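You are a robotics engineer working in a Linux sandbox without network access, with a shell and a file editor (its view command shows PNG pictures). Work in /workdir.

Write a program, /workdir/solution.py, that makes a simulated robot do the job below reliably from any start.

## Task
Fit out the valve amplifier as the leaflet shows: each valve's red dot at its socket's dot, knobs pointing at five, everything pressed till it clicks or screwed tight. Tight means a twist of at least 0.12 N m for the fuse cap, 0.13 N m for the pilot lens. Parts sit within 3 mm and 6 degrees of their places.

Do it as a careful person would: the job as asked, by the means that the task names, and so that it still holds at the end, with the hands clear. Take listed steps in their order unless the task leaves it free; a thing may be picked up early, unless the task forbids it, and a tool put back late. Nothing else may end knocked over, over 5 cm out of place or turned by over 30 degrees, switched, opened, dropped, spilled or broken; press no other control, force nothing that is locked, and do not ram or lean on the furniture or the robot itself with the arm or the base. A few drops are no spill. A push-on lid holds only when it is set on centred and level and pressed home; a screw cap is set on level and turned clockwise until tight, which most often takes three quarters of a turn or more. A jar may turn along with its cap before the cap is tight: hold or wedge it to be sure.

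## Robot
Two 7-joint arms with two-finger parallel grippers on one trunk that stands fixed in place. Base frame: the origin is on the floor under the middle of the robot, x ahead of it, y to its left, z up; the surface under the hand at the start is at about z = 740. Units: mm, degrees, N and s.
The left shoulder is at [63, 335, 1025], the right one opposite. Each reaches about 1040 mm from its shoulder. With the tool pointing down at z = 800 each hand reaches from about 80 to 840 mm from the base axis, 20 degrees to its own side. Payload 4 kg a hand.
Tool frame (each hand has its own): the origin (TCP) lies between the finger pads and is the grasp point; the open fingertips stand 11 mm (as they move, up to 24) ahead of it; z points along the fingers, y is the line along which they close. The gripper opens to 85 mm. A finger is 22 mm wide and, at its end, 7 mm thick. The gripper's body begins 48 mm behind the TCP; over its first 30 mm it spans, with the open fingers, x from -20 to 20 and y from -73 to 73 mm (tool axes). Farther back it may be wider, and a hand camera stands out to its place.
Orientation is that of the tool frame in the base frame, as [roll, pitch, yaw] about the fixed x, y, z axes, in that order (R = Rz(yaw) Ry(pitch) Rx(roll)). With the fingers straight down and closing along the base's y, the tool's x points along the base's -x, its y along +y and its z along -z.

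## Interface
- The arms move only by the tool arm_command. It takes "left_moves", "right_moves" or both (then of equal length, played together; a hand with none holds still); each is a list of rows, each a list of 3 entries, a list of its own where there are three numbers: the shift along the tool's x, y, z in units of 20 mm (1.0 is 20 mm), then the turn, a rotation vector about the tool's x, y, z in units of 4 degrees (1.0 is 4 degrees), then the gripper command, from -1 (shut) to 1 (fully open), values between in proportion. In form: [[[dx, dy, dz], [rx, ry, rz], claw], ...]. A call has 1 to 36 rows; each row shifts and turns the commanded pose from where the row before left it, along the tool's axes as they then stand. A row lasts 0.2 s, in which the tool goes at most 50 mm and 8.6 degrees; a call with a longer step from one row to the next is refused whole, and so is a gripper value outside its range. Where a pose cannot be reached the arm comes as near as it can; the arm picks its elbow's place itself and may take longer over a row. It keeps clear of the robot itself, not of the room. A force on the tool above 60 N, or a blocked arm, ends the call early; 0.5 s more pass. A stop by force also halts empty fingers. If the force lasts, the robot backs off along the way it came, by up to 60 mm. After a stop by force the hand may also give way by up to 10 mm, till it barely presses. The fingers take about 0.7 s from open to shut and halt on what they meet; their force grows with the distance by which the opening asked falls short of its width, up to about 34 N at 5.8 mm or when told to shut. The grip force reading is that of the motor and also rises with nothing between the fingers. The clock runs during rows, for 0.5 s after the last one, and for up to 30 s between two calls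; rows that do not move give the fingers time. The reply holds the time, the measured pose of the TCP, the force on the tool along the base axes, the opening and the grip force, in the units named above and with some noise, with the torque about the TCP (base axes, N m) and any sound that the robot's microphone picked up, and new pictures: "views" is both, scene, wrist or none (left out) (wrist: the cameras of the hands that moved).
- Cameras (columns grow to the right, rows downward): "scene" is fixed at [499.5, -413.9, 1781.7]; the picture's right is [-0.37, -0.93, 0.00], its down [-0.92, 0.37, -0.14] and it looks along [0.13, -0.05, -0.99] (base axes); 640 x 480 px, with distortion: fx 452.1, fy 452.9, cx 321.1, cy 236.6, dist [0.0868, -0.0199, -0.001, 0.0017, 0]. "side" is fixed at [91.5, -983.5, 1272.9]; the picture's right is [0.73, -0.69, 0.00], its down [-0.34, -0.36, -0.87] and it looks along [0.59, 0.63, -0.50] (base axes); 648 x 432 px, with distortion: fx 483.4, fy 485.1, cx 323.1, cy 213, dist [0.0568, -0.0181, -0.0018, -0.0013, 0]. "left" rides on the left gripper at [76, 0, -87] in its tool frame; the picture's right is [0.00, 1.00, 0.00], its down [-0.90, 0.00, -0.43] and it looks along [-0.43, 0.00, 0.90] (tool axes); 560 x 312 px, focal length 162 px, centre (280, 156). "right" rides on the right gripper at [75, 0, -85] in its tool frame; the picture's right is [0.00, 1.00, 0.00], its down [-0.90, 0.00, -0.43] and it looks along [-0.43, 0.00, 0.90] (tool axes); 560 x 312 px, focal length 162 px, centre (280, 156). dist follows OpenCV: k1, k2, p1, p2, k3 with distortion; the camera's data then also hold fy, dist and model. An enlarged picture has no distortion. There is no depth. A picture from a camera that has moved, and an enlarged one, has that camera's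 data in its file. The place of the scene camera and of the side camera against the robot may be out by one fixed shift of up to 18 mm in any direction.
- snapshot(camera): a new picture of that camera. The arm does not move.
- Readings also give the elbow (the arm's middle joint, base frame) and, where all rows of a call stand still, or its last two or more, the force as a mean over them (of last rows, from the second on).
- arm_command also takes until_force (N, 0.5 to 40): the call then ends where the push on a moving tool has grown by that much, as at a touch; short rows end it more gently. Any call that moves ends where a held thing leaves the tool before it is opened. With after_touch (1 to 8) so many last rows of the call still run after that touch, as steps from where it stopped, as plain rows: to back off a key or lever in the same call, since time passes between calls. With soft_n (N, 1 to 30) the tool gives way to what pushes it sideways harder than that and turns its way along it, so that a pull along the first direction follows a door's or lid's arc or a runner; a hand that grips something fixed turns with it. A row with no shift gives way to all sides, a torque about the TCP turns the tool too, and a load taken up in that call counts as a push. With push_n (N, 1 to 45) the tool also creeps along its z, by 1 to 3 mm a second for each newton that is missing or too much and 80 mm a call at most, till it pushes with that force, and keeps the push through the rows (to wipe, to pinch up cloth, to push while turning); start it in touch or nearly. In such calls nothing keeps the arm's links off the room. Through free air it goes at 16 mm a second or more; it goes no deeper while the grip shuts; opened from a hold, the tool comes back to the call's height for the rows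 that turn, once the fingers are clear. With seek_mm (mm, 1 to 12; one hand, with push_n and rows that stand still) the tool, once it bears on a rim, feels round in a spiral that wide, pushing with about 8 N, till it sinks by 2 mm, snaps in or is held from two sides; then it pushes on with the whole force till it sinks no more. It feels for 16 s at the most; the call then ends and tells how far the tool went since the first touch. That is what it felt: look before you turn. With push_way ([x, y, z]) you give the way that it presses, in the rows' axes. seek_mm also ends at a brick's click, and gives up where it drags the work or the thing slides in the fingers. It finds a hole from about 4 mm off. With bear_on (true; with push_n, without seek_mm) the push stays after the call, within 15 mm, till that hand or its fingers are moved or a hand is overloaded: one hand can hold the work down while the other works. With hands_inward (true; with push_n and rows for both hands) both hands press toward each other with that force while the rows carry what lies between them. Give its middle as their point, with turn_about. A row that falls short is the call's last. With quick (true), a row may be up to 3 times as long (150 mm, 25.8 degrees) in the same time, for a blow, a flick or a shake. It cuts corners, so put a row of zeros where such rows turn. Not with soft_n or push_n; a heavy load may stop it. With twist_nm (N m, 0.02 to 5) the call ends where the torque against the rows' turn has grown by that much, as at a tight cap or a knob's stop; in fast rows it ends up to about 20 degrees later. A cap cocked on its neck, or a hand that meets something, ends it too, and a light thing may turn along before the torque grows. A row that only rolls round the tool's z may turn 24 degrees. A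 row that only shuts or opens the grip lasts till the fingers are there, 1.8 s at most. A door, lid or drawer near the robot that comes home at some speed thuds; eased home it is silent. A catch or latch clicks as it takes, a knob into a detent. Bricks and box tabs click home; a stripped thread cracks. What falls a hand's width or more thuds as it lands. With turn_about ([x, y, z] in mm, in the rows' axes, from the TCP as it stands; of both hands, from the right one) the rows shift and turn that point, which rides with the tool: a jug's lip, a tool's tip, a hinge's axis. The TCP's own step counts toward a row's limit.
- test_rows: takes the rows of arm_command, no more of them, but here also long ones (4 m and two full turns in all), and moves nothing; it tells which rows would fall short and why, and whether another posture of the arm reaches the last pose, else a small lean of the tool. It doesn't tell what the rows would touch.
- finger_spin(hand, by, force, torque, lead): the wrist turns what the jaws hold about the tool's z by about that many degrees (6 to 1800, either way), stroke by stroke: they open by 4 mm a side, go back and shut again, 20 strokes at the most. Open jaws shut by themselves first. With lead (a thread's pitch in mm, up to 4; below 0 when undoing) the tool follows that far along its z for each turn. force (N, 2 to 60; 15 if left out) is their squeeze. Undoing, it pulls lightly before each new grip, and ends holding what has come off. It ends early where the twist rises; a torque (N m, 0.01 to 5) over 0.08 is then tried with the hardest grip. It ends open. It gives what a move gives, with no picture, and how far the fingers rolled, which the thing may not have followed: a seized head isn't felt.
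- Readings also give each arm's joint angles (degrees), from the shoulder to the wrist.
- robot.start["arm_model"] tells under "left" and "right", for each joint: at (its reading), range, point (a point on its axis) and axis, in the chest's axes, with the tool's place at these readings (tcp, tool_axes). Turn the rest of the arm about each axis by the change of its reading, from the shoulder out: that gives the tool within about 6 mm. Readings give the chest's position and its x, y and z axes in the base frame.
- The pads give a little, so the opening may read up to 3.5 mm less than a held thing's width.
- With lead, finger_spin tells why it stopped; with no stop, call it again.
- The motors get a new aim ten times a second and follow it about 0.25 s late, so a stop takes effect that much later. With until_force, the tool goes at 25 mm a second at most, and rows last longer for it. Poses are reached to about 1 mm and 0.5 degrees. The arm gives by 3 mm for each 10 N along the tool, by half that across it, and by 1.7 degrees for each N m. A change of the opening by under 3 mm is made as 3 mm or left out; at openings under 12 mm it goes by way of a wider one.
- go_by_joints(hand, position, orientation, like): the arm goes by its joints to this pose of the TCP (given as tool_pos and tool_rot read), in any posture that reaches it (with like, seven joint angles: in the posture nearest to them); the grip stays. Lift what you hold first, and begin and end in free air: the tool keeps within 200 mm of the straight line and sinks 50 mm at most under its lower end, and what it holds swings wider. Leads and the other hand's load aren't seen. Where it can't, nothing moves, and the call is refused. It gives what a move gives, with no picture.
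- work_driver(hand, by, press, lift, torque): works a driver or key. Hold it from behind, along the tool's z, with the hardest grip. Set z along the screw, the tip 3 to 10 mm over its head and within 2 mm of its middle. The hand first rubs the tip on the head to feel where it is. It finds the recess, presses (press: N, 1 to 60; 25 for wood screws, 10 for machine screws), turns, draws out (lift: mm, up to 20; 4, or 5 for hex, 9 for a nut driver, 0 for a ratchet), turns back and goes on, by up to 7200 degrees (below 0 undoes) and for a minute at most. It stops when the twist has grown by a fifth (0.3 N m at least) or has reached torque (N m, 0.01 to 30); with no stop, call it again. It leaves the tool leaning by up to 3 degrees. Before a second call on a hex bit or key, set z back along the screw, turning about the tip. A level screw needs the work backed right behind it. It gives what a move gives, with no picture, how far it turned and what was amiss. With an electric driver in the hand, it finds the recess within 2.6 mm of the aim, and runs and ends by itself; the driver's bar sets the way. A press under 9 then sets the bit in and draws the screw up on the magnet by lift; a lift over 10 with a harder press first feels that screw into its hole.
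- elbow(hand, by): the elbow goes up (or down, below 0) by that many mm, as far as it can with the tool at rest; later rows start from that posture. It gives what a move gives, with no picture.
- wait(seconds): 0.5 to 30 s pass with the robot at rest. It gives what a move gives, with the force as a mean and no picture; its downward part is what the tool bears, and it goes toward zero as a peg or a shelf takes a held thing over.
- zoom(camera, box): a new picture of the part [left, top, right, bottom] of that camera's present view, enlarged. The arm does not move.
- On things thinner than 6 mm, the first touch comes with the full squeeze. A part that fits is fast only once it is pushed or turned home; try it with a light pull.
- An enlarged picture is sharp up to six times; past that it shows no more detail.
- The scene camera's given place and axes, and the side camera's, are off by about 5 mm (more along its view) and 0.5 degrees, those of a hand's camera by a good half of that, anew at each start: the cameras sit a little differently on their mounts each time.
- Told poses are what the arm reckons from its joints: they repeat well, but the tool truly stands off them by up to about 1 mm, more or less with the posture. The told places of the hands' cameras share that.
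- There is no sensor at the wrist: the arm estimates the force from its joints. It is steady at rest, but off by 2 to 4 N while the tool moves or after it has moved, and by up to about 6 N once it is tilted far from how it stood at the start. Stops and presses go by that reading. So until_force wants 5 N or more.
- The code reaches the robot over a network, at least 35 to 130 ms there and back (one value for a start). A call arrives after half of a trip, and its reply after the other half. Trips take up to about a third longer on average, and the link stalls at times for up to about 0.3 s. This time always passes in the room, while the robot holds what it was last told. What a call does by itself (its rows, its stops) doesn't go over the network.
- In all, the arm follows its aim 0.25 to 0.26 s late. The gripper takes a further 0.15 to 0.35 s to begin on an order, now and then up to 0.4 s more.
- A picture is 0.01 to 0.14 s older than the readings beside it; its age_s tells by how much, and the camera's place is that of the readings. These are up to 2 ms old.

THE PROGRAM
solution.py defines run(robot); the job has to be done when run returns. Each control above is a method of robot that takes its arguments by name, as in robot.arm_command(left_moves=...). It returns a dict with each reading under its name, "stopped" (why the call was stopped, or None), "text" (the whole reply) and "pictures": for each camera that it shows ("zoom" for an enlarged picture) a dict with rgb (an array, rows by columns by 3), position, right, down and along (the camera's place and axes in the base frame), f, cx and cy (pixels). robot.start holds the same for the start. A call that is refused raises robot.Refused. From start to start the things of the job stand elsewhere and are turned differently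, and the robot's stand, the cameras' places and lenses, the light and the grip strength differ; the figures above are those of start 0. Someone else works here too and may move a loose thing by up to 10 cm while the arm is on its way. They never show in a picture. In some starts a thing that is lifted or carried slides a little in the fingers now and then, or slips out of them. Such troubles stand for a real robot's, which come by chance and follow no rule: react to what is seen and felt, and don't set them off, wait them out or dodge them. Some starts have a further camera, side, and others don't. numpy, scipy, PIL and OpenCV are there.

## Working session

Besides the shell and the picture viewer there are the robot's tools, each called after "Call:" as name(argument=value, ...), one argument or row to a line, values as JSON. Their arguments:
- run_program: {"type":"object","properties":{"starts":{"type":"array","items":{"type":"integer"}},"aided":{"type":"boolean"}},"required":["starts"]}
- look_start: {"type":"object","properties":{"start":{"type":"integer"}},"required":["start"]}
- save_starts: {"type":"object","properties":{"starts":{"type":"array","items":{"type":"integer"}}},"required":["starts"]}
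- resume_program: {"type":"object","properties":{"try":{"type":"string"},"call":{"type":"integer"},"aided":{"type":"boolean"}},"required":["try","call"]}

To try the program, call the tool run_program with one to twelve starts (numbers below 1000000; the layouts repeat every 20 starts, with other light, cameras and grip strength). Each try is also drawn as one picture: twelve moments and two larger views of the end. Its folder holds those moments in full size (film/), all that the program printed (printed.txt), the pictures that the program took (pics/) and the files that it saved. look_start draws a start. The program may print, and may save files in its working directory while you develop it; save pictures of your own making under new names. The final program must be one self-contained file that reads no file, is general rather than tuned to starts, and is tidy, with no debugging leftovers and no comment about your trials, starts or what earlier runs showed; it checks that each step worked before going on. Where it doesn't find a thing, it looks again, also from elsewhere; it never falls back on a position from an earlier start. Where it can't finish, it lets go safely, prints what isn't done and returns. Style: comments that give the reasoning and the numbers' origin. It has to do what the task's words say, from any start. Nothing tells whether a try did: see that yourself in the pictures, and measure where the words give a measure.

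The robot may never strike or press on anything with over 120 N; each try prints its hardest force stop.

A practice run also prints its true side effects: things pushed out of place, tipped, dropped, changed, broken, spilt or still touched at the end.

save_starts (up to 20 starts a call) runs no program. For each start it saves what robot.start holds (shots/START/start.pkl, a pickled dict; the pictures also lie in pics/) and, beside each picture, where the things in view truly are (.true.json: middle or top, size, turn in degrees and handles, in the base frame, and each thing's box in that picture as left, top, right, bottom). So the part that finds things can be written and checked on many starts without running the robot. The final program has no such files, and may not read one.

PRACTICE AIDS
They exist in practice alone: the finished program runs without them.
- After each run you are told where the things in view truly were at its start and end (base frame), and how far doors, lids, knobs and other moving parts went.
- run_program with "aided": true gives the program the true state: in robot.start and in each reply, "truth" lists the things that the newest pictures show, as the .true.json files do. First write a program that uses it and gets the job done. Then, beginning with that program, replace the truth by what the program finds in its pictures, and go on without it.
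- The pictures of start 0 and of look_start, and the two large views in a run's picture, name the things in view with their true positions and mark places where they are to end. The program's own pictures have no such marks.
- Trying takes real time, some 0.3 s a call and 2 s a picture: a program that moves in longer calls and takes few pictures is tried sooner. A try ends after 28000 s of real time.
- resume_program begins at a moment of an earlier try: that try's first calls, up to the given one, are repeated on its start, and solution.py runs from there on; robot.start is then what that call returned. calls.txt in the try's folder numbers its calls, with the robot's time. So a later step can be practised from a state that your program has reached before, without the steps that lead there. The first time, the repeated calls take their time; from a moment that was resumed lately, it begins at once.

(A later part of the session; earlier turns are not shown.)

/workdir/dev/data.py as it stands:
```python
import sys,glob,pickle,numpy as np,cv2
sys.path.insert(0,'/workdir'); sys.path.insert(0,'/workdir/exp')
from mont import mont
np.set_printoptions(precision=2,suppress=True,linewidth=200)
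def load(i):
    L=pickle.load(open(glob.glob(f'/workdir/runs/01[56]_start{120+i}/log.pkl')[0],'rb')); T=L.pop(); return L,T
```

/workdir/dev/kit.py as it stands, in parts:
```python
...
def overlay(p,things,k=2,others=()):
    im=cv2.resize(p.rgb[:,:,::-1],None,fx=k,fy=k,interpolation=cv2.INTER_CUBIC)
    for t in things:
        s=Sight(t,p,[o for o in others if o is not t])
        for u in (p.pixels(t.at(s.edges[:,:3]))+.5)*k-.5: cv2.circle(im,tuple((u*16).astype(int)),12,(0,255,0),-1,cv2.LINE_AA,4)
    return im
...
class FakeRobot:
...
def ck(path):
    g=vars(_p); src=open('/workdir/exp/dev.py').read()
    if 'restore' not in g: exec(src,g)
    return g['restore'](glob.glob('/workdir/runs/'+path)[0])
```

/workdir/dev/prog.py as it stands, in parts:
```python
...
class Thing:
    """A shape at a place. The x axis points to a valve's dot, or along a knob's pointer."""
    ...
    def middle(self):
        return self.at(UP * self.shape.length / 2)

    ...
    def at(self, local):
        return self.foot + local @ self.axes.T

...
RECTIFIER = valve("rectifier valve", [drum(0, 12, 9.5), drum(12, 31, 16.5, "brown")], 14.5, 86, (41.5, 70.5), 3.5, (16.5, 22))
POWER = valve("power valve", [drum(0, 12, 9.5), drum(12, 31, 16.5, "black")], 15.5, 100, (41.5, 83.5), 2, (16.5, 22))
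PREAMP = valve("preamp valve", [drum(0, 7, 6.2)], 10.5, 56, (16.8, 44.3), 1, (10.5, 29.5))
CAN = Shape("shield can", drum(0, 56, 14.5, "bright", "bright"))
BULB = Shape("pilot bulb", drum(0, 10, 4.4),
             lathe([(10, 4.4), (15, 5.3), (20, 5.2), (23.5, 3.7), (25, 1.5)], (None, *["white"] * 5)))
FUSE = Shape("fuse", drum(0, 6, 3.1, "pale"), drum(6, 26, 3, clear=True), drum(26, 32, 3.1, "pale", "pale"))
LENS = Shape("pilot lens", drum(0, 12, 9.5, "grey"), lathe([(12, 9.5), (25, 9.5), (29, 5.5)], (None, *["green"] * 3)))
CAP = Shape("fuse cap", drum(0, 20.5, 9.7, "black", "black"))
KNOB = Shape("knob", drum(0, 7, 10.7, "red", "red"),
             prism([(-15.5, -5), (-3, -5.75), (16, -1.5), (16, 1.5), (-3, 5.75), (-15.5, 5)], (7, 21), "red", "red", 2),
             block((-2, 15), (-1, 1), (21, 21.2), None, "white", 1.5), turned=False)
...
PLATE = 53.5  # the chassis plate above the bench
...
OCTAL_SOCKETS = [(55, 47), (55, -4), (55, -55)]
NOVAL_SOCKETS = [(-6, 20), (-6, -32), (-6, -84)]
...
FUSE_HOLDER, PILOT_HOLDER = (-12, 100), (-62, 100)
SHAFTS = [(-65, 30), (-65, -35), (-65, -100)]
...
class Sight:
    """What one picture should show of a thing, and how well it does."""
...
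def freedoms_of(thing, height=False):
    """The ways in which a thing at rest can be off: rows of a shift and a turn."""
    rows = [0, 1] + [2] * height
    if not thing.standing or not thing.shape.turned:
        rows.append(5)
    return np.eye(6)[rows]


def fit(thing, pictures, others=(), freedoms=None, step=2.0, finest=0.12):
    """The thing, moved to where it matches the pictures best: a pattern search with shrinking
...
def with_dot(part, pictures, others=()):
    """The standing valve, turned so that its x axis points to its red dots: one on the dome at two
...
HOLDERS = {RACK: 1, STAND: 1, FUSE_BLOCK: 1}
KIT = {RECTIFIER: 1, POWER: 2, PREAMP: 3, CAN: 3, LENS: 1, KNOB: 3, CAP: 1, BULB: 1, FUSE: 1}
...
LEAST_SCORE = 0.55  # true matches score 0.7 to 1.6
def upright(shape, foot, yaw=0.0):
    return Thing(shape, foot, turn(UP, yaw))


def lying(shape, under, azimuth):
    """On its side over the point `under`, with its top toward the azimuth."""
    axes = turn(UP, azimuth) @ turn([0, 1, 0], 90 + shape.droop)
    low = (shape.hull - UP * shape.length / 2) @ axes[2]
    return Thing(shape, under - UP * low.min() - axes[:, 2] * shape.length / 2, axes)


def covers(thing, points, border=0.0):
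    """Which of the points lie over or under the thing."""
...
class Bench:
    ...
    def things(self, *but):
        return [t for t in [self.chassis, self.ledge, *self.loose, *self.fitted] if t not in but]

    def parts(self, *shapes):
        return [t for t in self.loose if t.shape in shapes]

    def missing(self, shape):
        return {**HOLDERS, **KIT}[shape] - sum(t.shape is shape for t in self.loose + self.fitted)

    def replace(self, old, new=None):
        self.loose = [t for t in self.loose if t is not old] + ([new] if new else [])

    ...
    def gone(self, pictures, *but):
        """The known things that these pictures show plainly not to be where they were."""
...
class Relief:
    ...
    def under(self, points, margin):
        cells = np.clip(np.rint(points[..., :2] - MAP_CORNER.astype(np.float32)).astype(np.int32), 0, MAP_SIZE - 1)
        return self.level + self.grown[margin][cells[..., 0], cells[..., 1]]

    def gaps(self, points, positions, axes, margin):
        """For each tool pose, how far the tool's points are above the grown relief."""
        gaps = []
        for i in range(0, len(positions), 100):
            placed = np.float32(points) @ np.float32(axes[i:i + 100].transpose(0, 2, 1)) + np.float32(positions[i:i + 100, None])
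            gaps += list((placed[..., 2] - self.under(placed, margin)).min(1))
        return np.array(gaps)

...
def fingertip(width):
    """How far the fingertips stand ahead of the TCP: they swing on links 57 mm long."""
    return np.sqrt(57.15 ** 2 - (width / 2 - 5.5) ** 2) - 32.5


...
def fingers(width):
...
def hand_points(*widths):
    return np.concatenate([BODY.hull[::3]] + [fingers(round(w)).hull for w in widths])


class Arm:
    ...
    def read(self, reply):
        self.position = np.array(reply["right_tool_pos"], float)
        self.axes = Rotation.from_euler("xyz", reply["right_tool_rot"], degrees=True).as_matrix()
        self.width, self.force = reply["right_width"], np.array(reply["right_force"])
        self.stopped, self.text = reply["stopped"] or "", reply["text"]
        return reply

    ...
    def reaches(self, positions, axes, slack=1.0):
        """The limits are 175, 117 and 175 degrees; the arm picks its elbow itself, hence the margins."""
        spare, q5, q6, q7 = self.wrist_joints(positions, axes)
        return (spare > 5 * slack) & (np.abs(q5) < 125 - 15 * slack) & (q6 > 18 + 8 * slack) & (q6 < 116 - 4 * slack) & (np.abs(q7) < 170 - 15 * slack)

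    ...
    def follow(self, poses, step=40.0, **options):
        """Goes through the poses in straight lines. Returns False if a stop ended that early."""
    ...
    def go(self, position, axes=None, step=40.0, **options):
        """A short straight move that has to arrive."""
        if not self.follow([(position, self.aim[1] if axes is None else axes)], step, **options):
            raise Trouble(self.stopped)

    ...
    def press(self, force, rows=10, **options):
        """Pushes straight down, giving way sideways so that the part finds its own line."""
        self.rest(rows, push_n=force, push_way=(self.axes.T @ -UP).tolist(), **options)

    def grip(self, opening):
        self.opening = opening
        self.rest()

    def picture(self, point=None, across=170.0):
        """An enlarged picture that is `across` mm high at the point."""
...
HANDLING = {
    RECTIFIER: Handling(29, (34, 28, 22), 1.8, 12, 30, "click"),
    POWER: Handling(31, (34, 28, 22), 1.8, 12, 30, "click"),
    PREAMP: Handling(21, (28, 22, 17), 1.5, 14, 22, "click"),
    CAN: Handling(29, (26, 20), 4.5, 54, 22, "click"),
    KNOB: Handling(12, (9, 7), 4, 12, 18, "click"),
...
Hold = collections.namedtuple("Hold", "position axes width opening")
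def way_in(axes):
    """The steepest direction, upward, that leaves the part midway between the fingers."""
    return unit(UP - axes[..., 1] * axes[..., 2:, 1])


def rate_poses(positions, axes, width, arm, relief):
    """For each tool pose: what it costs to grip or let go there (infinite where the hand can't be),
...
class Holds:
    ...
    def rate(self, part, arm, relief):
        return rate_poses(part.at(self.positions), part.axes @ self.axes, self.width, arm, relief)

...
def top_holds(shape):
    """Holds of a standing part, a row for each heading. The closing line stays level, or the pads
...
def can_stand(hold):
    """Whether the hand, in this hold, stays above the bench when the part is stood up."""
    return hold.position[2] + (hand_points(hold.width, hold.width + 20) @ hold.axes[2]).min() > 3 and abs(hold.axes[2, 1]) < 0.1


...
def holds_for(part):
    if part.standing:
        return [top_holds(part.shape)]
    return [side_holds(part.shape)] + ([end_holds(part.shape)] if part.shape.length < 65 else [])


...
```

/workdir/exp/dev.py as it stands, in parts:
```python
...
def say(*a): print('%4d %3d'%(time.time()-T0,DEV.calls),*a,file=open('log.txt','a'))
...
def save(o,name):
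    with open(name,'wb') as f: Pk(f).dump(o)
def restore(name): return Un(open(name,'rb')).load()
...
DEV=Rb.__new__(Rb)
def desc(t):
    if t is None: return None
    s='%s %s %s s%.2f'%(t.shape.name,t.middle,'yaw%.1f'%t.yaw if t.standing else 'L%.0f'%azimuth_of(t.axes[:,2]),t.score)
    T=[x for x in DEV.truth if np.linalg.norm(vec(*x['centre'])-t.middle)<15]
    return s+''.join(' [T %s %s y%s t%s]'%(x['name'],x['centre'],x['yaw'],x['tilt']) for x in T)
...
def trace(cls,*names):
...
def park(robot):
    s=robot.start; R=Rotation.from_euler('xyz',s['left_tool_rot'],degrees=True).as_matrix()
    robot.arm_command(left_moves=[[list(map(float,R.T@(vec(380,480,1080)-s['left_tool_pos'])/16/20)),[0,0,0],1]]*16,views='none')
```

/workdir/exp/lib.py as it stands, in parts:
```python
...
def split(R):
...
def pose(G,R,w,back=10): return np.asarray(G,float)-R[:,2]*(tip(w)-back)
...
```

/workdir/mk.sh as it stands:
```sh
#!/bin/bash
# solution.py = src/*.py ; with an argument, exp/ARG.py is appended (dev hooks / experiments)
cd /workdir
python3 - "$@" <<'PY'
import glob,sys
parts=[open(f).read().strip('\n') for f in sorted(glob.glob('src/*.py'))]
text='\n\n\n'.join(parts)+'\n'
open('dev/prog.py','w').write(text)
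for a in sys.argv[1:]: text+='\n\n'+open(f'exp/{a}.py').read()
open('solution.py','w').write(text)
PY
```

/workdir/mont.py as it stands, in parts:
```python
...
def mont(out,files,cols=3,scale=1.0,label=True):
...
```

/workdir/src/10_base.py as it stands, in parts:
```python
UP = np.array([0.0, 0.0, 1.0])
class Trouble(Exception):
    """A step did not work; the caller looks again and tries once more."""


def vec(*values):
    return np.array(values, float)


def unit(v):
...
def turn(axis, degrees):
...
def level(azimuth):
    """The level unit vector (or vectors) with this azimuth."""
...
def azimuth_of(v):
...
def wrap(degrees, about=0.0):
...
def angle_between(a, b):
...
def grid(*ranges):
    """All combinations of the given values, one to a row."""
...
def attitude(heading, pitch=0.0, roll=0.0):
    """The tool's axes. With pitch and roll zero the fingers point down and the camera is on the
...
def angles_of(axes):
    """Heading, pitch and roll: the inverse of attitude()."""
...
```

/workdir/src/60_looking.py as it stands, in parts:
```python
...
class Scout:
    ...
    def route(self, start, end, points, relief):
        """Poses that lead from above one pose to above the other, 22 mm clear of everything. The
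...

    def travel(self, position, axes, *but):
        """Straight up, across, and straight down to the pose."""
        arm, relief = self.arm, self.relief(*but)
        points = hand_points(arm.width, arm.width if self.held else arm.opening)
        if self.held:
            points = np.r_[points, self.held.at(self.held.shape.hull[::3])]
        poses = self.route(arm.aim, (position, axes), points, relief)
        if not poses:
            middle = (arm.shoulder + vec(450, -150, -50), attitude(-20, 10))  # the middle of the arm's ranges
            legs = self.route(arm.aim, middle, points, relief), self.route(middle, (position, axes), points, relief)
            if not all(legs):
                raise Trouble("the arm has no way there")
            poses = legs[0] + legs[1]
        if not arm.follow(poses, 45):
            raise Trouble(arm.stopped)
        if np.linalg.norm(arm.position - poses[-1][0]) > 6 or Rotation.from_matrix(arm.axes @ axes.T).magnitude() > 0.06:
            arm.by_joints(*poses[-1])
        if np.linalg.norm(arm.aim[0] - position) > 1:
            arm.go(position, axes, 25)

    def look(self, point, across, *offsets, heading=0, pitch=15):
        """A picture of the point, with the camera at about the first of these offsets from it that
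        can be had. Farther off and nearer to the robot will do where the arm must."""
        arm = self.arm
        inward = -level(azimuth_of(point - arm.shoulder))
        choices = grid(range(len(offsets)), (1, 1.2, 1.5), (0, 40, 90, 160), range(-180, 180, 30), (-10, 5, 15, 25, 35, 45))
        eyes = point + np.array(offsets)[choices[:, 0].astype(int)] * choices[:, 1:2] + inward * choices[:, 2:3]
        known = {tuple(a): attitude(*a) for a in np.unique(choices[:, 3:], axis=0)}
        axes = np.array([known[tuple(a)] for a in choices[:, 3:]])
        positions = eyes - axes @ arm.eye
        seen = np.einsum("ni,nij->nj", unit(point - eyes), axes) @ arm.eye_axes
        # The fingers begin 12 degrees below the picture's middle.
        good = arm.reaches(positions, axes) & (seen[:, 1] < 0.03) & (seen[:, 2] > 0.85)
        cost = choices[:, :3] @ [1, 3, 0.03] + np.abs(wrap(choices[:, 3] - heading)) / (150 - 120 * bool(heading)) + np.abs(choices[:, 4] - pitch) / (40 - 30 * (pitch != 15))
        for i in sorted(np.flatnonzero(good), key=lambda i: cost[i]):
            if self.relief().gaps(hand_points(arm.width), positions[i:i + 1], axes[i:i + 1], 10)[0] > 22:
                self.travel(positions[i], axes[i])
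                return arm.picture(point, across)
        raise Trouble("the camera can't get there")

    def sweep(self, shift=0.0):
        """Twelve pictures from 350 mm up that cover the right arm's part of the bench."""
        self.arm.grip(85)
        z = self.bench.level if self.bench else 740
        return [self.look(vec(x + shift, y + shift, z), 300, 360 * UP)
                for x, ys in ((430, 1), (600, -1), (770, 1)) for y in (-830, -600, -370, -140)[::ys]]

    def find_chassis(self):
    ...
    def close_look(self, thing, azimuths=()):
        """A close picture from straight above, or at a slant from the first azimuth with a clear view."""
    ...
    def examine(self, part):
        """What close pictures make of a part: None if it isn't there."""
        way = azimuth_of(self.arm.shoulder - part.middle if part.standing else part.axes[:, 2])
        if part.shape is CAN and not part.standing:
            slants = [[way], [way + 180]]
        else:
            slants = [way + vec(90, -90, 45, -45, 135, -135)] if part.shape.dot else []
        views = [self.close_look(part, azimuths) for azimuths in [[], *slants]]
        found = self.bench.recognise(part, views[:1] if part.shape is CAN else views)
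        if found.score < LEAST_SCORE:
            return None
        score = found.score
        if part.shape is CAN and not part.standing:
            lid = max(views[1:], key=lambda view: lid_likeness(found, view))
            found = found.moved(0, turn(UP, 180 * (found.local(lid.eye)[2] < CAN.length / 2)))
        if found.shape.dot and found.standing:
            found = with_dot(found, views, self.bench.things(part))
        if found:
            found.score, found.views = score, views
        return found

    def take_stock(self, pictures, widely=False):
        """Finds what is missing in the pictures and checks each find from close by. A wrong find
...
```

```bash
cd /workdir && python3 - <<'E'
s=open('src/60_looking.py').read()
s=s.replace('''    def travel(self, position, axes, *but):
        """Straight up, across, and straight down to the pose."""
        arm, relief = self.arm, self.relief(*but)
        points = hand_points(arm.width, arm.width if self.held else arm.opening)
        if self.held:
            points = np.r_[points, self.held.at(self.held.shape.hull[::3])]
''','''    def outline(self):
        """Points on the hand and on what it holds, in the tool's frame."""
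        if self.held:
            return np.r_[hand_points(self.arm.width), self.held.at(self.held.shape.hull[::3])]
        return hand_points(self.arm.width, self.arm.opening)

    def rise(self):
        position, axes = self.arm.aim
        gap = self.relief().gaps(self.outline(), position[None], axes[None], 5)[0]
        if gap < 10:
            self.arm.go(position + UP * (12 - gap), step=20)

    def travel(self, position, axes):
        """Straight up, across, and straight down to the pose."""
        arm, relief, points = self.arm, self.relief(), self.outline()
''')
s=s.replace('''        self.arm.grip(85)
        z = self''','''        self.arm.opening = 85
        z = self''')
s=s.replace("gaps(hand_points(arm.width), positions[i:i + 1]","gaps(self.outline(), positions[i:i + 1]")
s=s.replace('''        views = [self.close_look(part, azimuths)''','''        self.arm.opening = 85
        views = [self.close_look(part, azimuths)''')
s+='''
    def look_again(self, *lost):
        """Brings the knowledge of the bench up to date after something has moved."""
        bench = self.bench
        for shift, widely in ((0, False), (-60, True)):
            pictures = self.sweep(shift) + [self.look(thing.middle, 260, 260 * UP) for thing in lost]
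            for thing in [*lost, *bench.gone(pictures)]:
                bench.replace(thing)
            self.take_stock(pictures, widely)
            if not any(bench.missing(shape) > 0 for shape in [*HOLDERS, *KIT]):
                return
'''
open('src/60_looking.py','w').write(s)
s=open('src/10_base.py').read()
s=s.replace('''tries once more."""
''','''tries once more."""

    def __init__(self, text, *lost):
        super().__init__(text)
        self.lost = lost  # the things that may no longer be where they were
''')
open('src/10_base.py','w').write(s)
E
cat > src/70_moving.py <<'E'
# ---------------------------------------------------------------- moving parts about


def in_hand(shape, hold):
    """The part in the tool's frame."""
    return Thing(shape, -hold.position @ hold.axes, hold.axes.T)


def tool_for(held, feet, axes):
    """The tool poses that bring the held part to these feet and axes."""
    tool_axes = axes @ held.axes.T
    return feet - tool_axes @ held.foot, tool_axes


class Mover(Scout):
    def confirm(self, part):
        """The part as the hand sees it from just above: someone may have moved it meanwhile."""
        view, others = self.arm.picture(part.middle, 3 * part.shape.size + 30), self.bench.things(part, self.bench.ledge)
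        if Sight(part, view, others).share < 0.3:
            return part
        now = fit(part, [view], others, step=1)
        if now.score < LEAST_SCORE - 0.15 or np.linalg.norm(now.middle - part.middle) > 3.5:
            raise Trouble(f"the {part.shape.name} is no longer where it was", part)
        return fit(now, [view, *part.views[:1]], others, step=0.5)

    def grasp(self, part, hold):
        arm, axes = self.arm, part.axes @ hold.axes
        position, way = part.at(hold.position), way_in(axes)
        tips = position[2] + (fingers(round(hold.opening)).hull @ axes[2]).min()
        above = way * (part.at(part.shape.hull)[:, 2].max() + 8 - tips) / way[2]
        arm.opening = hold.opening
        self.travel(position + above, axes)
        now = self.confirm(part)
        position, axes = now.at(hold.position), now.axes @ hold.axes
        if not arm.follow([(position + above, axes), (position, axes)], 5, until_force=8):
            arm.go(position + above, axes)
            raise Trouble(f"the fingers met something on their way to the {part.shape.name}", part)
        # The pads will centre the part along the closing line; across it, the hand's own error stays.
        held = in_hand(part.shape, hold).moved((position - arm.position) @ axes * [1, 0, 1])
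        arm.grip(0)
        if not -3.5 < arm.width - hold.width < 2.5:
            arm.grip(hold.opening)
            raise Trouble(f"the fingers shut to {arm.width:.0f} mm on the {part.shape.name}", part)
        self.held, self.hold = held, hold
        self.bench.replace(part)

    def carried(self):
        """The held part in the base frame."""
        return Thing(self.held.shape, self.arm.position + self.arm.axes @ self.held.foot, self.arm.axes @ self.held.axes)

    def check_hold(self):
        """Looks at the held part. Between the pads it can slide, swing and spin, but not leave their plane."""
        arm, part = self.arm, self.carried()
        if arm.width < self.hold.width - 4:
            raise Trouble(f"the {part.shape.name} has slipped out", part)
        view = arm.picture(part.middle, 2.6 * part.shape.size)
        x, y, z = arm.axes.T
        slid = fit(part, [view], freedoms=np.array([[*x, 0, 0, 0], [*z, 0, 0, 0], [0, 0, 0, *y]]))
        if slid.score > fit(part, [view], freedoms=np.array([[*x, 0, 0, 0]]), step=0.25).score + 0.15:
            part = slid
        if part.shape.dot and part.standing:
            part = with_dot(fit(part, [view], step=0.5), [view]) and part.moved(0, turn(part.axes[:, 2], 0)) or part
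        self.held = Thing(part.shape, (part.foot - arm.position) @ arm.axes, arm.axes.T @ part.axes)

    def let_go(self, opening):
        self.arm.grip(opening)
        self.held = None
        self.rise()

    def put_down(self, attitudes, costs):
        """Sets the held part down on a free spot near the robot, in one of these attitudes."""
        arm, bench, shape, relief = self.arm, self.bench, self.held.shape, self.relief()
        spots = np.insert(grid(np.arange(-290, 20, 25), np.arange(-480, 230, 25)) + (-130, 0), 2, -PLATE, 1)
        spots = bench.chassis.at(spots)
        reach = shape.radius + 28 if attitudes[0, 2, 2] > 0.7 else shape.size + 25
        disc = np.concatenate([level(np.arange(0, 360, 15)) * r for r in np.arange(0, reach, 10)])
        spots = spots[relief.under(spots[:, None] + disc, 10).max(1) < bench.level + 1]
        # The arm is at its most nimble about 450 mm from the shoulder.
        spots = spots[np.argsort(np.linalg.norm(spots[:, :2] - arm.shoulder[:2] - (390, -230), axis=1))]
        feet = -attitudes[:, :, 2] * shape.length / 2
        feet[:, 2] = -(shape.hull @ attitudes[:, 2].T).min(0)
        best = np.inf, None, None, None
        for spot in spots[::3][:25]:
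            found, openings = rate_poses(*tool_for(self.held, spot + feet, attitudes), self.hold.width, arm, relief)
            i = np.argmin(found + costs)
            best = min(best, (found[i] + costs[i], Thing(shape, spot + feet[i], attitudes[i]), openings[i], spot), key=lambda b: b[0])
            if best[0] < 4.5:
                break
        _, part, opening, _ = best
        if not np.isfinite(best[0]):
            raise Trouble(f"there is no room to put the {shape.name} down")
        position, axes = tool_for(self.held, part.foot, part.axes)
        self.travel(position + 15 * UP, axes)
        self.check_hold()
        position, axes = tool_for(self.held, part.foot, part.axes)
        arm.go(position + 15 * UP, axes)
        if not arm.feel(position - 6 * UP, 5) or arm.position[2] > position[2] + 8:
            raise Trouble(f"the {shape.name} did not come down on the bench")
        bench.loose.append(part)
        self.let_go(opening)
        found = self.examine(part)
        if not found:
            raise Trouble(f"the {shape.name} did not stay where it was put", part)
        bench.replace(part, found)

    def restage(self, part, hold):
        """Moves a part to where it is easier to take: stood up and facing as it has to in the end
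        if the hold allows that, else lying across the arm's line."""
        self.grasp(part, hold)
        yaws = np.arange(0, 360, 15.0)
        if part.standing or can_stand(hold):
            facing = part.standing and (part.shape.dot or not part.shape.turned)
            self.put_down(np.array([turn(UP, a) for a in yaws]), np.abs(wrap(yaws - 180 * bool(part.shape.dot))) / 40 * bool(facing))
        else:
            ways = azimuth_of(part.axes[:, 2]) + yaws
            self.put_down(np.array([turn(UP, a) @ part.axes for a in yaws]), np.abs(np.abs(wrap(ways + 30)) - 105) / 30)

    def easiest_hold(self, part, relief):
        return min((holds.best(*holds.rate(part, self.arm, relief)) for holds in holds_for(part)), key=lambda b: b[0])

    def strokes(self, part):
        """Ways to shift a part with the shut fingertips: (cost, the part's shift, start, axes, travel).
        A lying part is pushed by an end, or rolled under the fingertips, by half of their travel."""
        arm, points, tips = self.arm, hand_points(0), fingers(0).solids[0].corners * [[1, 1, 1]]
        tips = np.r_[tips, tips * [1, -1, 1]]
        hull, along = part.at(part.shape.hull), azimuth_of(part.axes[:, 2])
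        whole, without = self.relief(), self.relief(part)
        firm = self.relief(*[t for t in self.bench.parts(*KIT) if t is part or not t.standing])
        core = part.at(part.shape.hull[::5] * [0.7, 0.7, 0.9] + [0, 0, 0.05 * part.shape.length])
        if part.standing:
            moves = [(way, length, False) for way in range(0, 360, 45) for length in (20, 40)]
        else:
            moves = [(along + side, 16, True) for side in (90, -90)]
            moves += [(along + end, length, False) for end in (0, 180) for length in (25, 50, 80, 115)]
        for way, length, rolled in moves:
            path = core + level(way) * np.arange(0, length + 5, 5)[:, None, None]
            if (firm.under(path, 1) > path[..., 2] + 1).any():
                continue
            crowded = (without.under(path, 1) > path[..., 2] + 1).any()
            heading, pitch, roll = grid(way + vec(0, 90, 180, 270), (0, 12, -12, 24, -24, 36, -36), (0, 12, -12, 24, -24)).T
            axes = attitude(heading, pitch, roll)
            corners = tips @ axes.transpose(0, 2, 1)
            starts = part.middle - axes[:, :, 2] * fingertip(0)
            costs = (np.abs(pitch) + np.abs(roll)) / 15 + length / 40 + 4 * crowded
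            if rolled:
                # The fingertips' underside, or an edge of it, has to run level along the way.
                costs[np.abs(axes[:, :, 2] @ level(way)) > 0.05] = np.inf
                travel = 1.4 * np.abs(axes[:, :, :2].transpose(0, 2, 1) @ level(way)) @ [22, 15]
                starts -= level(way) * travel[:, None] / 4
                starts[:, 2] = part.middle[2] + HANDLING[part.shape].width / 2 - corners[..., 2].min(1)
            else:
                travel = np.full(len(axes), length + 4.0)
                starts -= level(way) * (((corners + starts[:, None]) @ level(way)).max(1) - (hull @ level(way)).min() + 4)[:, None]
                starts[:, 2] = hull[:, 2].min() + 4 - corners[..., 2].min(1)
            for share in np.linspace(0, 1, length // 15 + 3):
                left = np.flatnonzero(np.isfinite(costs))
                positions = starts[left] + level(way) * share * travel[left, None]
                room = (without if share or rolled else whole).room(points, positions, axes[left]) * arm.reaches(positions, axes[left])
                costs[left] += 4 / np.maximum(room, 1e-9) / (length // 15 + 3) + np.where(room > 0, 0, np.inf)
            i = costs.argmin()
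            if np.isfinite(costs[i]):
                yield costs[i], level(way) * (travel[i] / 2 if rolled else length), starts[i], axes[i], level(way) * travel[i], rolled

    def nudge(self, part, stroke):
        arm, (_, shift, start, axes, travel, rolled) = self.arm, stroke
        arm.opening = 0
        self.travel(start + UP * (10 + 2 * part.shape.radius * (not rolled)), axes)
        self.confirm(part)
        touched = arm.feel(start - 5 * UP * rolled)
        if touched and rolled:
            arm.follow([(arm.position + travel, axes)], 4, push_n=5, push_way=(axes.T @ -UP).tolist())
        elif not touched and not rolled:
            arm.follow([(start + travel, axes)], 5, until_force=12)
            arm.go(arm.position - 3 * unit(travel))
        arm.go(arm.position + 30 * UP)
        moved = part.moved(shift)
        self.bench.replace(part, moved)
        self.rise()
        self.look_again(moved)
E
cat > src/80_fitting.py <<'E'
# ---------------------------------------------------------------- the job

# The leaflet's steps 2 to 7. The middle valves come last: the fingers need least room there.
STEPS = [(RECTIFIER, OCTAL_SOCKETS[0]), (POWER, OCTAL_SOCKETS[2]), (POWER, OCTAL_SOCKETS[1]),
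         *[(PREAMP, p) for p in NOVAL_SOCKETS], *[(CAN, p) for p in NOVAL_SOCKETS],
         (BULB, PILOT_HOLDER), (FUSE, FUSE_HOLDER), (LENS, PILOT_HOLDER), (CAP, FUSE_HOLDER), *[(KNOB, p) for p in SHAFTS]]


class Fitter(Mover):
    def home_of(self, shape, place):
        """The sockets' dots are toward the front; a knob's five is toward the rear."""
        chassis = self.bench.chassis
        return upright(shape, chassis.at(vec(*place, HANDLING[shape].home)), chassis.yaw + 180 * bool(shape.dot))

    def plan(self, home):
        """The next move toward fitting a part: a function and its arguments."""
        shape, holds, moves = home.shape, top_holds(home.shape), []
        seat_costs = holds.rate(home, self.arm, self.relief())[0]
        if HANDLING[shape].ending == "tight":
            seat_costs[holds.axes[..., 2, 2] > -0.999] = np.inf
        if shape.turned and not shape.dot:
            seat_costs = seat_costs.min(0)
        for part in self.bench.parts(shape):
            if part.standing:
                costs, openings = holds.rate(part, self.arm, self.relief(part))
                cost, hold = holds.best(costs + seat_costs, openings)
                moves.append((cost, self.install, part, hold, home))
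                cost, hold = holds.best(costs, openings)
            else:
                cost, hold = self.easiest_hold(part, self.relief(part))
            moves.append((cost + 12, self.restage, part, hold))
        if not moves:
            raise Trouble(f"no {shape.name} is to be seen")
        cost, *move = min(moves, key=lambda m: m[0])
        return move if cost < 30 else self.make_room(shape, (cost - 12, *move))

    def make_room(self, shape, fallback):
        """Shifts a part that has no good hold, or else takes a neighbour out of its way."""
        moves = [fallback]
        for part in self.bench.parts(shape):
            for stroke in sorted(self.strokes(part), key=lambda s: s[0]):
                cost = stroke[0] + min(self.easiest_hold(part.moved(stroke[1]), self.relief(part))[0], 60 - np.linalg.norm(stroke[1]) / 10)
                moves.append((cost, self.nudge, part, stroke))
                if cost < 16:
                    break
        if min(m[0] for m in moves) > 25:
            for part, other in itertools.product(self.bench.parts(shape), self.bench.parts(*KIT)):
                if other is not part and np.linalg.norm((other.middle - part.middle)[:2]) < 110:
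                    cost, hold = self.easiest_hold(other, self.relief(other))
                    moves.append((cost + min(self.easiest_hold(part, self.relief(part, other))[0], 60), self.restage, other, hold))
        cost, *move = min(moves, key=lambda m: m[0])
        if not np.isfinite(cost):
            raise Trouble(f"the fingers can't get at the {shape.name}")
        return move

    def install(self, part, hold, home):
        arm, how = self.arm, HANDLING[part.shape]
        self.grasp(part, hold)
        free = part.shape.turned and not part.shape.dot
        attitudes = np.array([turn(UP, a) @ home.axes for a in (np.arange(0, 360, 15) if free else [0])])
        positions, axes = tool_for(self.held, home.foot, attitudes)
        costs, openings = rate_poses(positions, axes, hold.width, arm, self.relief())
        i = costs.argmin()
        self.travel(positions[i] + UP * (how.entry + 10), axes[i])
        self.check_hold()
        position, axes = tool_for(self.held, home.foot, attitudes[i])
        self.insert(position, axes, how)
        if how.ending == "tight":
            self.screw()
        self.bench.fitted.append(home)
        self.let_go(openings[i] or hold.opening)
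        self.inspect(home)
        return True

    def insert(self, position, axes, how):
        arm = self.arm
        arm.follow([(position + UP * (how.entry + 10), axes), (position + UP * (how.entry + 3), axes)], 10)
        arm.feel(position - 3 * UP)
        heard = "heard" in arm.text
        if how.ending == "tight":
            return
        for options in ({"soft_n": 2}, {"seek_mm": 4}, {"soft_n": 2}):
            if heard or how.ending == "depth" and arm.position[2] < position[2] + 1.5:
                return
            arm.press(how.push, **options)
            heard = "heard" in arm.text
        if not heard:
            raise Trouble(f"the {self.held.shape.name} did not go home")

    def screw(self):
        arm = self.arm
        for _ in range(4):
            arm.read(self.robot.finger_spin(hand="right", by=720, force=15, torque=0.2, lead=1))
            arm.aim = arm.position, arm.axes
            if "rose to the torque" in arm.stopped:
                return
        raise Trouble("the thread did not come tight")

    def inspect(self, home):
        self.arm.opening = 85
        views = [self.close_look(home, azimuths) for azimuths in ([], [180, 150, 210])]
        others = self.bench.things(home, self.bench.ledge)
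        found = fit(home, views, [t for t in others if not covers(home, t.foot[None])[0] or t is self.bench.chassis], freedoms_of(home, True), step=1)
        return with_dot(found, views, others) if home.shape.dot else found

    def fit_part(self, home):
        for _ in range(12):
            try:
                move, *arguments = self.plan(home)
                if move(*arguments):
                    return
            except Trouble as trouble:
                self.recover(trouble)
        raise Trouble(f"the {home.shape.name} could not be fitted")

    def recover(self, trouble):
        arm = self.arm
        if self.held and arm.width < self.hold.width - 4:
            self.held = None
        self.rise()
        if self.held:
            yaws = np.arange(0, 360, 15.0)
            self.put_down(np.array([turn(UP, a) for a in yaws]), 0 * yaws)
        self.look_again(*trouble.lost)
E
cat > exp/job.py <<'E'
trace(Scout,'examine','look_again'); trace(Mover,'confirm','grasp','put_down','nudge','restage'); trace(Fitter,'install','inspect','recover','make_room')
_ch=Mover.check_hold
def check_hold(s):
    p=s.carried(); a=s.arm; got=[]; _p=a.picture
    a.picture=lambda *x:got.append(_p(*x)) or got[-1]
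    try: _ch(s)
    finally: del a.picture
    x,y,z=a.axes.T; v=got[0]; save((p,v,a.axes,DEV.truth),'hold_%d.pkl'%DEV.calls)
    slid=fit(p,[v],freedoms=np.array([[*x,0,0,0],[*z,0,0,0],[0,0,0,*y]])); q=s.carried()
    say('hold',desc(fit(p,[v],freedoms=np.array([[*x,0,0,0]]),step=.25)),'slid %.2f'%slid.score,(slid.middle-p.middle)@a.axes,'%.1f'%angle_between(slid.axes[:,2],p.axes[:,2]),'->',q.middle-p.middle,'dot',p.shape.dot and p.standing and desc(with_dot(p,[v])),angles_of(a.axes))
Mover.check_hold=check_hold
def run(robot):
    DEV.__init__(robot); r=open('/workdir/dev/resume.txt').read().split()
    if r and 'arm_model' not in robot.start or r and robot.start['clock']>0:
        J=restore('/workdir/runs/%s/ck_%s.pkl'%tuple(r[:2])); J=J[0] if isinstance(J,tuple) else J; DEV.calls=int(r[1])
    else:
        park(DEV); J=Fitter(DEV); J.take_stock(J.find_chassis()); save(J,'ck_%d.pkl'%DEV.calls)
    J.__class__=Fitter
    for shape,place in STEPS[len(J.bench.fitted):]:
        J.fit_part(J.home_of(shape,place)); save(J,'ck_%d.pkl'%DEV.calls); say('DONE',shape.name)
E
cat > dev/t19.py <<'E'
from kit import *
# dry run of the planner
class Dry(Fitter):
    def look_again(s,*a): pass
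    def travel(s,p,a):
        if not (s.route(s.arm.aim,(p,a),s.outline(),s.relief())): s.note+=' via'
        s.arm.aim=p,a; s.arm.position,s.arm.axes=p,a
    def grasp(s,part,hold):
        s.arm.opening=hold.opening; s.travel(part.at(hold.position),part.axes@hold.axes); s.arm.width=hold.width; s.held,s.hold=in_hand(part.shape,hold),hold; s.bench.replace(part)
    def check_hold(s): pass
    def let_go(s,o): s.held=None; s.arm.width=s.arm.opening=o; s.note+=' A%s o%.0f'%(angles_of(s.arm.aim[1]).round(),o)
    def examine(s,p):
        s.note+=' at%s'%p.middle[:2].round()
        if not p.standing: return lying(p.shape,vec(*p.middle[:2],s.bench.level),azimuth_of(p.axes[:,2]))
        return p.moved(0,turn(UP,np.random.uniform(0,360))) if s.was_lying else p
    def insert(s,*a): pass
    def screw(s): pass
    def inspect(s,h): pass
    def nudge(s,part,st): s.bench.replace(part,part.moved(st[1])); s.note+=' c%.1f %s %s rolled=%s'%(st[0],st[1].round(),angles_of(st[3]).round(),st[5])
V='-v' in sys.argv
for i in [int(a) for a in sys.argv[1:] if a!='-v']:
    J=Dry(FakeRobot(i)); J.bench=bench(i); a=J.arm; a.go=lambda *x,**k:0; t0=time.time(); n=0
    def feel(p,f): a.position=p+6*UP; return True
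    a.feel=feel; print('== layout',i)
    for shape,place in STEPS:
        home=J.home_of(shape,place)
        for k in range(6):
            J.note=''
            try: move,*args=J.plan(home); J.was_lying=not args[0].standing; r=move(*args); n+=1
            except Trouble as e: print('  FAIL',shape.name,e,[p.middle.round() for p in J.bench.parts(shape)]); J.held=None; break
            if V or move.__name__=='nudge' or args[0].shape is not shape or k>2 or 'via' in J.note: print('  ',move.__name__,args[0].shape.name,args[0].middle[:2].round(),'S' if args[0].standing else 'L',J.note,flush=True)
            if r: break
    print('   moves',n,'%.0fs'%(time.time()-t0),flush=True)
E
./mk.sh dev job; cd dev; python3 t19.py -v 0
```

```text
== layout 0
   install rectifier valve [ 716. -193.] S  A[-68.  16.  -0.] o49
   install power valve [ 656. -192.] S  via A[-158.  -16.    0.] o51
   restage power valve [ 488. -141.] L  A[-150.   62.   -0.] o51 at[ 419. -595.]
   install power valve [ 419. -595.] S  A[-68.  20.  -0.] o51
   install preamp valve [ 656. -248.] S  A[-158.    0.   -0.] o41
   install preamp valve [ 716. -249.] S  A[-23.   0.  -0.] o41
   restage preamp valve [ 522. -234.] L  A[75. 70. -0.] o41 at[ 419. -570.]
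   install preamp valve [ 419. -570.] S  A[22.  8.  0.] o41
   restage shield can [ 534. -374.] L  A[75. 70. -0.] o49 at[ 419. -595.]
   install shield can [ 419. -595.] S  A[-15.   0.  -0.] o49
   restage shield can [ 504. -291.] L  A[-150.   62.   -0.] o49 at[ 419. -595.]
   install shield can [ 419. -595.] S  A[-30.   0.  -0.] o49
   restage shield can [ 558. -448.] L  A[-150.   62.   -0.] o49 at[ 419. -595.]
   install shield can [ 419. -595.] S  A[-135.   -8.    0.] o49
   install pilot bulb [ 450. -706.] S  A[-0.  0. -0.] o30
   install fuse [ 658. -757.] S  A[-0.  8. -0.] o26
   restage pilot lens [ 597. -677.] L  A[75. 62. -0.] o39 at[ 419. -570.]
   install pilot lens [ 419. -570.] S  A[-0.  0. -0.] o39
   install fuse cap [ 521. -745.] S  A[-0.  0. -0.] o40
   install knob [ 465. -534.] S  A[-0.  0. -0.] o32
   install knob [ 519. -527.] S  A[180. -16.   0.] o32
   install knob [ 586. -547.] S  A[-0. -8. -0.] o32
   moves 22 144s
```

```bash
cd /workdir && python3 - <<'E'
s=open('src/70_moving.py').read()
s=s.replace('''            part = with_dot(fit(part, [view], step=0.5), [view]) and part.moved(0, turn(part.axes[:, 2], 0)) or part
''','''            part.axes = (with_dot(fit(part, [view], step=0.5), [view]) or part).axes
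''')
open('src/70_moving.py','w').write(s)
s=open('exp/job.py').read()
s=s.replace("'->',q.middle-p.middle,","'->',q.middle-p.middle,'%.1f'%q.yaw,")
open('exp/job.py','w').write(s)
E
echo > dev/resume.txt; ./mk.sh dev job
```

```text
(no output)
```

Call:
run_program(
  starts=[180],
  aided=true,
)

```text
start 180: the program crashed; ended at 260 s after 126 calls; force stops 0; side effects: va rectifier is still touched; picture: runs/026_start180/film.png
truly, at the start (base frame, mm): glass fuse middle [659.0, -757.0, 760.0], turned -75.0 degrees; pilot bulb middle [451.0, -706.0, 752.0], turned -8.0 degrees; guard rail middle [805.0, -179.0, 814.0], turned 0.0 degrees; guard rail middle [853.0, -180.0, 814.0], turned 0.0 degrees; rectifier valve middle [717.0, -192.0, 791.0], turned -65.0 degrees; power valve middle [657.0, -192.0, 798.0], turned -130.0 degrees; power valve middle [488.0, -140.0, 756.0], turned 52.0 degrees; preamp valve middle [716.0, -248.0, 782.0], turned -120.0 degrees; shield can middle [535.0, -373.0, 754.0], turned -19.0 degrees; preamp valve middle [656.0, -248.0, 782.0], turned -45.0 degrees; shield can middle [504.0, -288.0, 754.0], turned 133.0 degrees; preamp valve middle [522.0, -233.0, 750.0], turned 163.0 degrees; shield can middle [559.0, -447.0, 754.0], turned 109.0 degrees; pointer knob middle [519.0, -527.0, 750.0], turned 77.0 degrees; pointer knob middle [586.0, -546.0, 750.0], turned 44.0 degrees; pointer knob middle [466.0, -533.0, 750.0], turned -35.0 degrees
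truly, at the end (base frame, mm): glass fuse middle [659.0, -757.0, 760.0], turned -75.0 degrees; pilot bulb middle [451.0, -706.0, 752.0], turned -8.0 degrees; guard rail middle [805.0, -179.0, 814.0], turned 0.0 degrees; guard rail middle [853.0, -180.0, 814.0], turned 0.0 degrees; rectifier valve middle [413.0, -595.0, 783.0], turned -60.0 degrees; power valve middle [657.0, -192.0, 798.0], turned -130.0 degrees; power valve middle [488.0, -140.0, 756.0], turned 52.0 degrees; preamp valve middle [716.0, -248.0, 782.0], turned -120.0 degrees; shield can middle [535.0, -373.0, 754.0], turned -19.0 degrees; preamp valve middle [656.0, -248.0, 782.0], turned -45.0 degrees; shield can middle [504.0, -288.0, 754.0], turned 133.0 degrees; preamp valve middle [522.0, -233.0, 750.0], turned 163.0 degrees; shield can middle [559.0, -447.0, 754.0], turned 109.0 degrees; pointer knob middle [519.0, -527.0, 750.0], turned 77.0 degrees; pointer knob middle [586.0, -546.0, 750.0], turned 44.0 degrees; pointer knob middle [466.0, -533.0, 750.0], turned -35.0 degrees
Traceback (most recent call last):
  File "solution.py", line 1489, in fit_part
    if move(*arguments):
       ~~~~^^^^^^^^^^^^
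  File "solution.py", line 1565, in g
    try: r=f(self,*a,**k)
           ~^^^^^^^^^^^^^
  File "solution.py", line 1446, in install
    self.insert(position, axes, how)
    ~~~~~~~~~~~^^^^^^^^^^^^^^^^^^^^^
  File "solution.py", line 1467, in insert
    raise Trouble(f"the {self.held.shape.name} did not go home")
<run_path>.Trouble: the rectifier valve did not go home

During handling of the above exception, another exception occurred:

Traceback (most recent call last):
  File "solution.py", line 1595, in run
    J.fit_part(J.home_of(shape,place)); save(J,'ck_%d.pkl'%DEV.calls); say('DONE',shape.name)
    ~~~~~~~~~~^^^^^^^^^^^^^^^^^^^^^^^^
  File "solution.py", line 1492, in fit_part
    self.recover(trouble)
    ~~~~~~~~~~~~^^^^^^^^^
  File "solution.py", line 1565, in g
    try: r=f(self,*a,**k)
           ~^^^^^^^^^^^^^
  File "solution.py", line 1502, in recover
    self.put_down(np.array([turn(UP, a) for a in yaws]), 0 * yaws)
    ~~~~~~~~~~~~~^^^^^^^^^^^^^^^^^^^^^^^^^^^^^^^^^^^^^^^^^^^^^^^^^
  File "solution.py", line 1565, in g
    try: r=f(self,*a,**k)
           ~^^^^^^^^^^^^^
  File "solution.py", line 1296, in put_down
    raise Trouble(f"the {shape.name} did not come down on the bench")
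<run_path>.Trouble: the rectifier valve did not come down on the bench
```

```bash
cd /workdir && cat > lg.sh <<'E'
#!/bin/bash
# lg.sh RUNPREFIX [from] [n]
for r in runs/$1*; do sed -n '/> install\|> restage\|> make_room/,$p' $r/log.txt | grep -v '> exam\|> confirm\|> grasp\|> put_down' | sed "s/stopped in row [0-9]* (right hand): the force on the tool changed by as much as was asked[^']*/TOUCH/; s/ valve//g; s/Hold(.*//; s/  */ /g" | cut -c1-${W:-230} | tail -n +${2:-1} | head -${3:-80}; tail -5 $r/printed.txt; done
E
chmod +x lg.sh; ./lg.sh 026
```

```text
 96 107 > install rectifier [ 716.6 -191.8 790.9] yaw-154.1 s0.89 [T rectifier [717.0, -192.0, 791.0] y-65.0 t0] ([ 2.7 -1.1 81.4], A[157.5 12. 0. ], 29, 49.00) rectifier [ 794.8 -442.9 838.2] yaw179.9 s0.00
 99 110 < confirm rectifier [ 716.5 -191.7 790.9] yaw-154.1 s1.13 [T rectifier [717.0, -192.0, 791.0] y-65.0 t0]
 99 111 arm_co {'until_force': 8} [ 713.5 -192. 829.2] F [-0.2 0.5 4.1] w 49.1 []
 103 115 hold rectifier [ 795.2 -443.5 863.8] yaw179.6 s0.51 [T rectifier [795.0, -441.0, 850.0] y-90.0 t6] slid 0.54 [-3.1 0. 2.1] 3.9 -> [0. 0. 0.] 179.6 dot None [-22.9 12. -0. ]
 105 117 arm_co {'until_force': 6.0} [ 793.1 -442. 902. ] F [-1.3 -1.5 2.5] w 27.3 ['TOUCH']
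 106 118 arm_co {'push_n': 30, 'soft_n': 2} [ 796.2 -442.5 901.2] F [-0.6 0. 28.8] w 27.3 []
 112 119 arm_co {'push_n': 30, 'seek_mm': 4} [ 800.3 -447.4 894.2] F [-1. 1.1 3. ] w 27.3 ['the right tool went since the first touch: [4.0, -4.9, -6.9]', 'stopped in row 10 (right hand): it sank and bears again, or is held from t
 113 120 arm_co {'push_n': 30, 'soft_n': 2} [ 802.7 -448.1 893.3] F [-0.8 1.1 29.7] w 27.3 []
 113 120 ! install the rectifier did not go home
 113 120 > recover the rectifier did not go home
 117 124 hold rectifier [ 417.4 -594.1 798.6] yaw-150.1 s0.27 [T rectifier [414.0, -594.0, 786.0] y-60.0 t10] slid 0.78 [ 1.8 -0. 2.6] 5.1 -> [ 2.2 0.3 -2.2] -149.9 dot None [ 7.4 11.2 0.2]
 118 126 arm_co {'until_force': 5} [ 408.9 -595.9 834. ] F [-0.3 0.3 2.9] w 27.3 ['TOUCH']
 118 126 ! put_down the rectifier did not come down on the bench
 118 126 ! recover the rectifier did not come down on the bench
    try: r=f(self,*a,**k)
           ~^^^^^^^^^^^^^
  File "solution.py", line 1296, in put_down
    raise Trouble(f"the {shape.name} did not come down on the bench")
<run_path>.Trouble: the rectifier valve did not come down on the bench
```

```bash
cd /workdir && ls runs/026_start180 runs/026_start180/film; cd dev; cat > t20.py <<'E'
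from kit import *
ims=[]
for f in sys.argv[1:]:
    p,v,ax,T=ck(f); ims.append(overlay(v,[p],1))
    t=[x for x in T if np.linalg.norm(vec(*x['centre'])-p.middle)<25]; print(t)
mont('../v/a.png',ims,2)
E
python3 t20.py '026*/hold_115*' '026*/hold_124*'; sed -n 108,127p ../runs/026_start180/calls.txt | tr '\n' ';'
```

```text
runs/026_start180:
calls.txt
ck_107.pkl
film
film.png
hold_115.pkl
hold_124.pkl
log.txt
pics
printed.txt
solution.py

runs/026_start180/film:
00_0s.png
01_24s.png
02_35s.png
03_57s.png
04_67s.png
05_107s.png
06_120s.png
07_144s.png
08_161s.png
09_192s.png
10_220s.png
11_260s.png
[{'name': 'rectifier valve', 'centre': [795.0, -441.0, 850.0], 'size': [33.0, 33.0, 86.0], 'yaw': -90.0, 'tilt': 6, 'foot_top_z': [805.0, 896.0]}]
[{'name': 'rectifier valve', 'centre': [414.0, -594.0, 786.0], 'size': [33.0, 33.0, 86.0], 'yaw': -60.0, 'tilt': 10, 'foot_top_z': [740.0, 833.0]}]
108 220.2 s arm_command;109 221.4 s arm_command;110 221.5 s zoom;111 224.4 s arm_command;112 225.8 s arm_command;113 229.3 s arm_command;114 230.9 s arm_command;115 231.0 s zoom;116 232.6 s arm_command;117 234.1 s arm_command;118 236.7 s arm_command;119 247.1 s arm_command;120 249.7 s arm_command;121 251.1 s arm_command;122 255.3 s arm_command;123 256.7 s arm_command;124 256.8 s zoom;125 258.2 s arm_command;126 259.6 s arm_command;
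```

View /workdir/v/a.png

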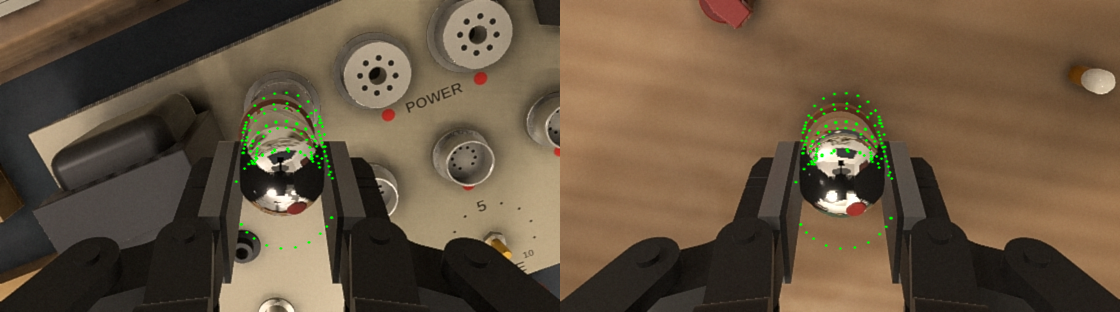

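```bash
cd /workdir && python3 - <<'E'
s=open('src/70_moving.py').read()
a=s.index('    def check_hold'); b=s.index('    def let_go')
s=s[:a]+'''    def check_hold(self):
        """Looks at the held part, which may have slid, swung or spun between the pads."""
        arm, part = self.arm, self.carried()
        if arm.width < self.hold.width - 4:
            raise Trouble(f"the {part.shape.name} has slipped out", part)
        ways = unit(part.at(part.shape.hull) - arm.position - arm.axes @ arm.eye) @ arm.axes @ arm.eye_axes
        view = arm.picture(part.middle, np.ptp(ways[:, 1]) * np.linalg.norm((part.middle - arm.position) @ arm.axes - arm.eye) + 40)
        part = fit_in_hand(part, view, arm.position, arm.axes)
        self.held = Thing(part.shape, (part.foot - arm.position) @ arm.axes, arm.axes.T @ part.axes)

'''+s[b:]
s=s.replace('''class Mover(Scout):''','''def fit_in_hand(part, view, position, axes):
    """The held part as the picture has it. One picture tells depth only roughly, so the part is
    taken to be where it was gripped unless another pose fits clearly better."""
    x, y, _ = axes.T
    pads = position + axes[:, 2] * 8
    still = fit(part, [view], step=0.25)
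    slide, aside, swing = grid(np.arange(0, 0.3 * part.shape.length + 4, 2), (-4, -2, 0, 2, 4), np.arange(-16, 17, 4)).T
    turnings = Rotation.from_rotvec(np.outer(np.radians(swing), y)).as_matrix()
    feet = pads + turnings @ (part.foot - pads) - np.outer(slide, UP) + np.outer(aside, np.cross(y, UP))
    scores = Sight(part, view, ()).scores(feet, turnings @ part.axes, 1.0)
    freedoms = np.r_[np.eye(6)[:3], [[0, 0, 0, *y], [0, 0, 0, *np.cross(y, part.axes[:, 2])]]]
    slid = max((fit(Thing(part.shape, feet[i], turnings[i] @ part.axes), [view], freedoms=freedoms, step=1)
                for i in np.argsort(-scores)[:9:3]), key=lambda t: t.score)
    DEBUG.append((still, slid))
    seen, part = (slid, slid) if slid.score > still.score + 0.15 else (still, part)
    if part.shape.dot and part.standing:
        part = Thing(part.shape, part.foot, (with_dot(seen, [view]) or part).axes)
    return part


DEBUG = []


class Mover(Scout):''')
s=s.replace('''arm.position[2] > position[2] + 8:''','''arm.position[2] > position[2] + 12:''')
open('src/70_moving.py','w').write(s)
s=open('exp/job.py').read()
a=s.index("    x,y,z=a.axes.T"); b=s.index('Mover.check_hold=check_hold')
s=s[:a]+'''    v=got[0]; save((p,v,a.position,a.axes,DEV.truth),'hold_%d.pkl'%DEV.calls); q=s.carried(); still,slid=DEBUG[-1]
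    say('hold',desc(p),'still %.2f'%still.score,still.middle-p.middle,'slid %.2f'%slid.score,slid.middle-p.middle,'%.1f'%angle_between(slid.axes[:,2],p.axes[:,2]),'-> yaw %.1f'%q.yaw,'MOVED'*int(np.linalg.norm(q.foot-p.foot)>0),angles_of(a.axes))
'''+s[b:]
s=s.replace("def run(robot):",'''_g=Mover.grasp
def grasp(s,*a):
    _g(s,*a)
    if 'look' in open('/workdir/dev/resume.txt').read():
        h=s.held; s.check_hold(); s.held=h; s.arm.go(s.arm.aim[0]+25*UP,step=10); s.check_hold(); s.held=h
Mover.grasp=grasp
def run(robot):''')
open('exp/job.py','w').write(s)
E
echo "026_start180 107 look" > dev/resume.txt; ./mk.sh dev job
```

```text
(no output)
```

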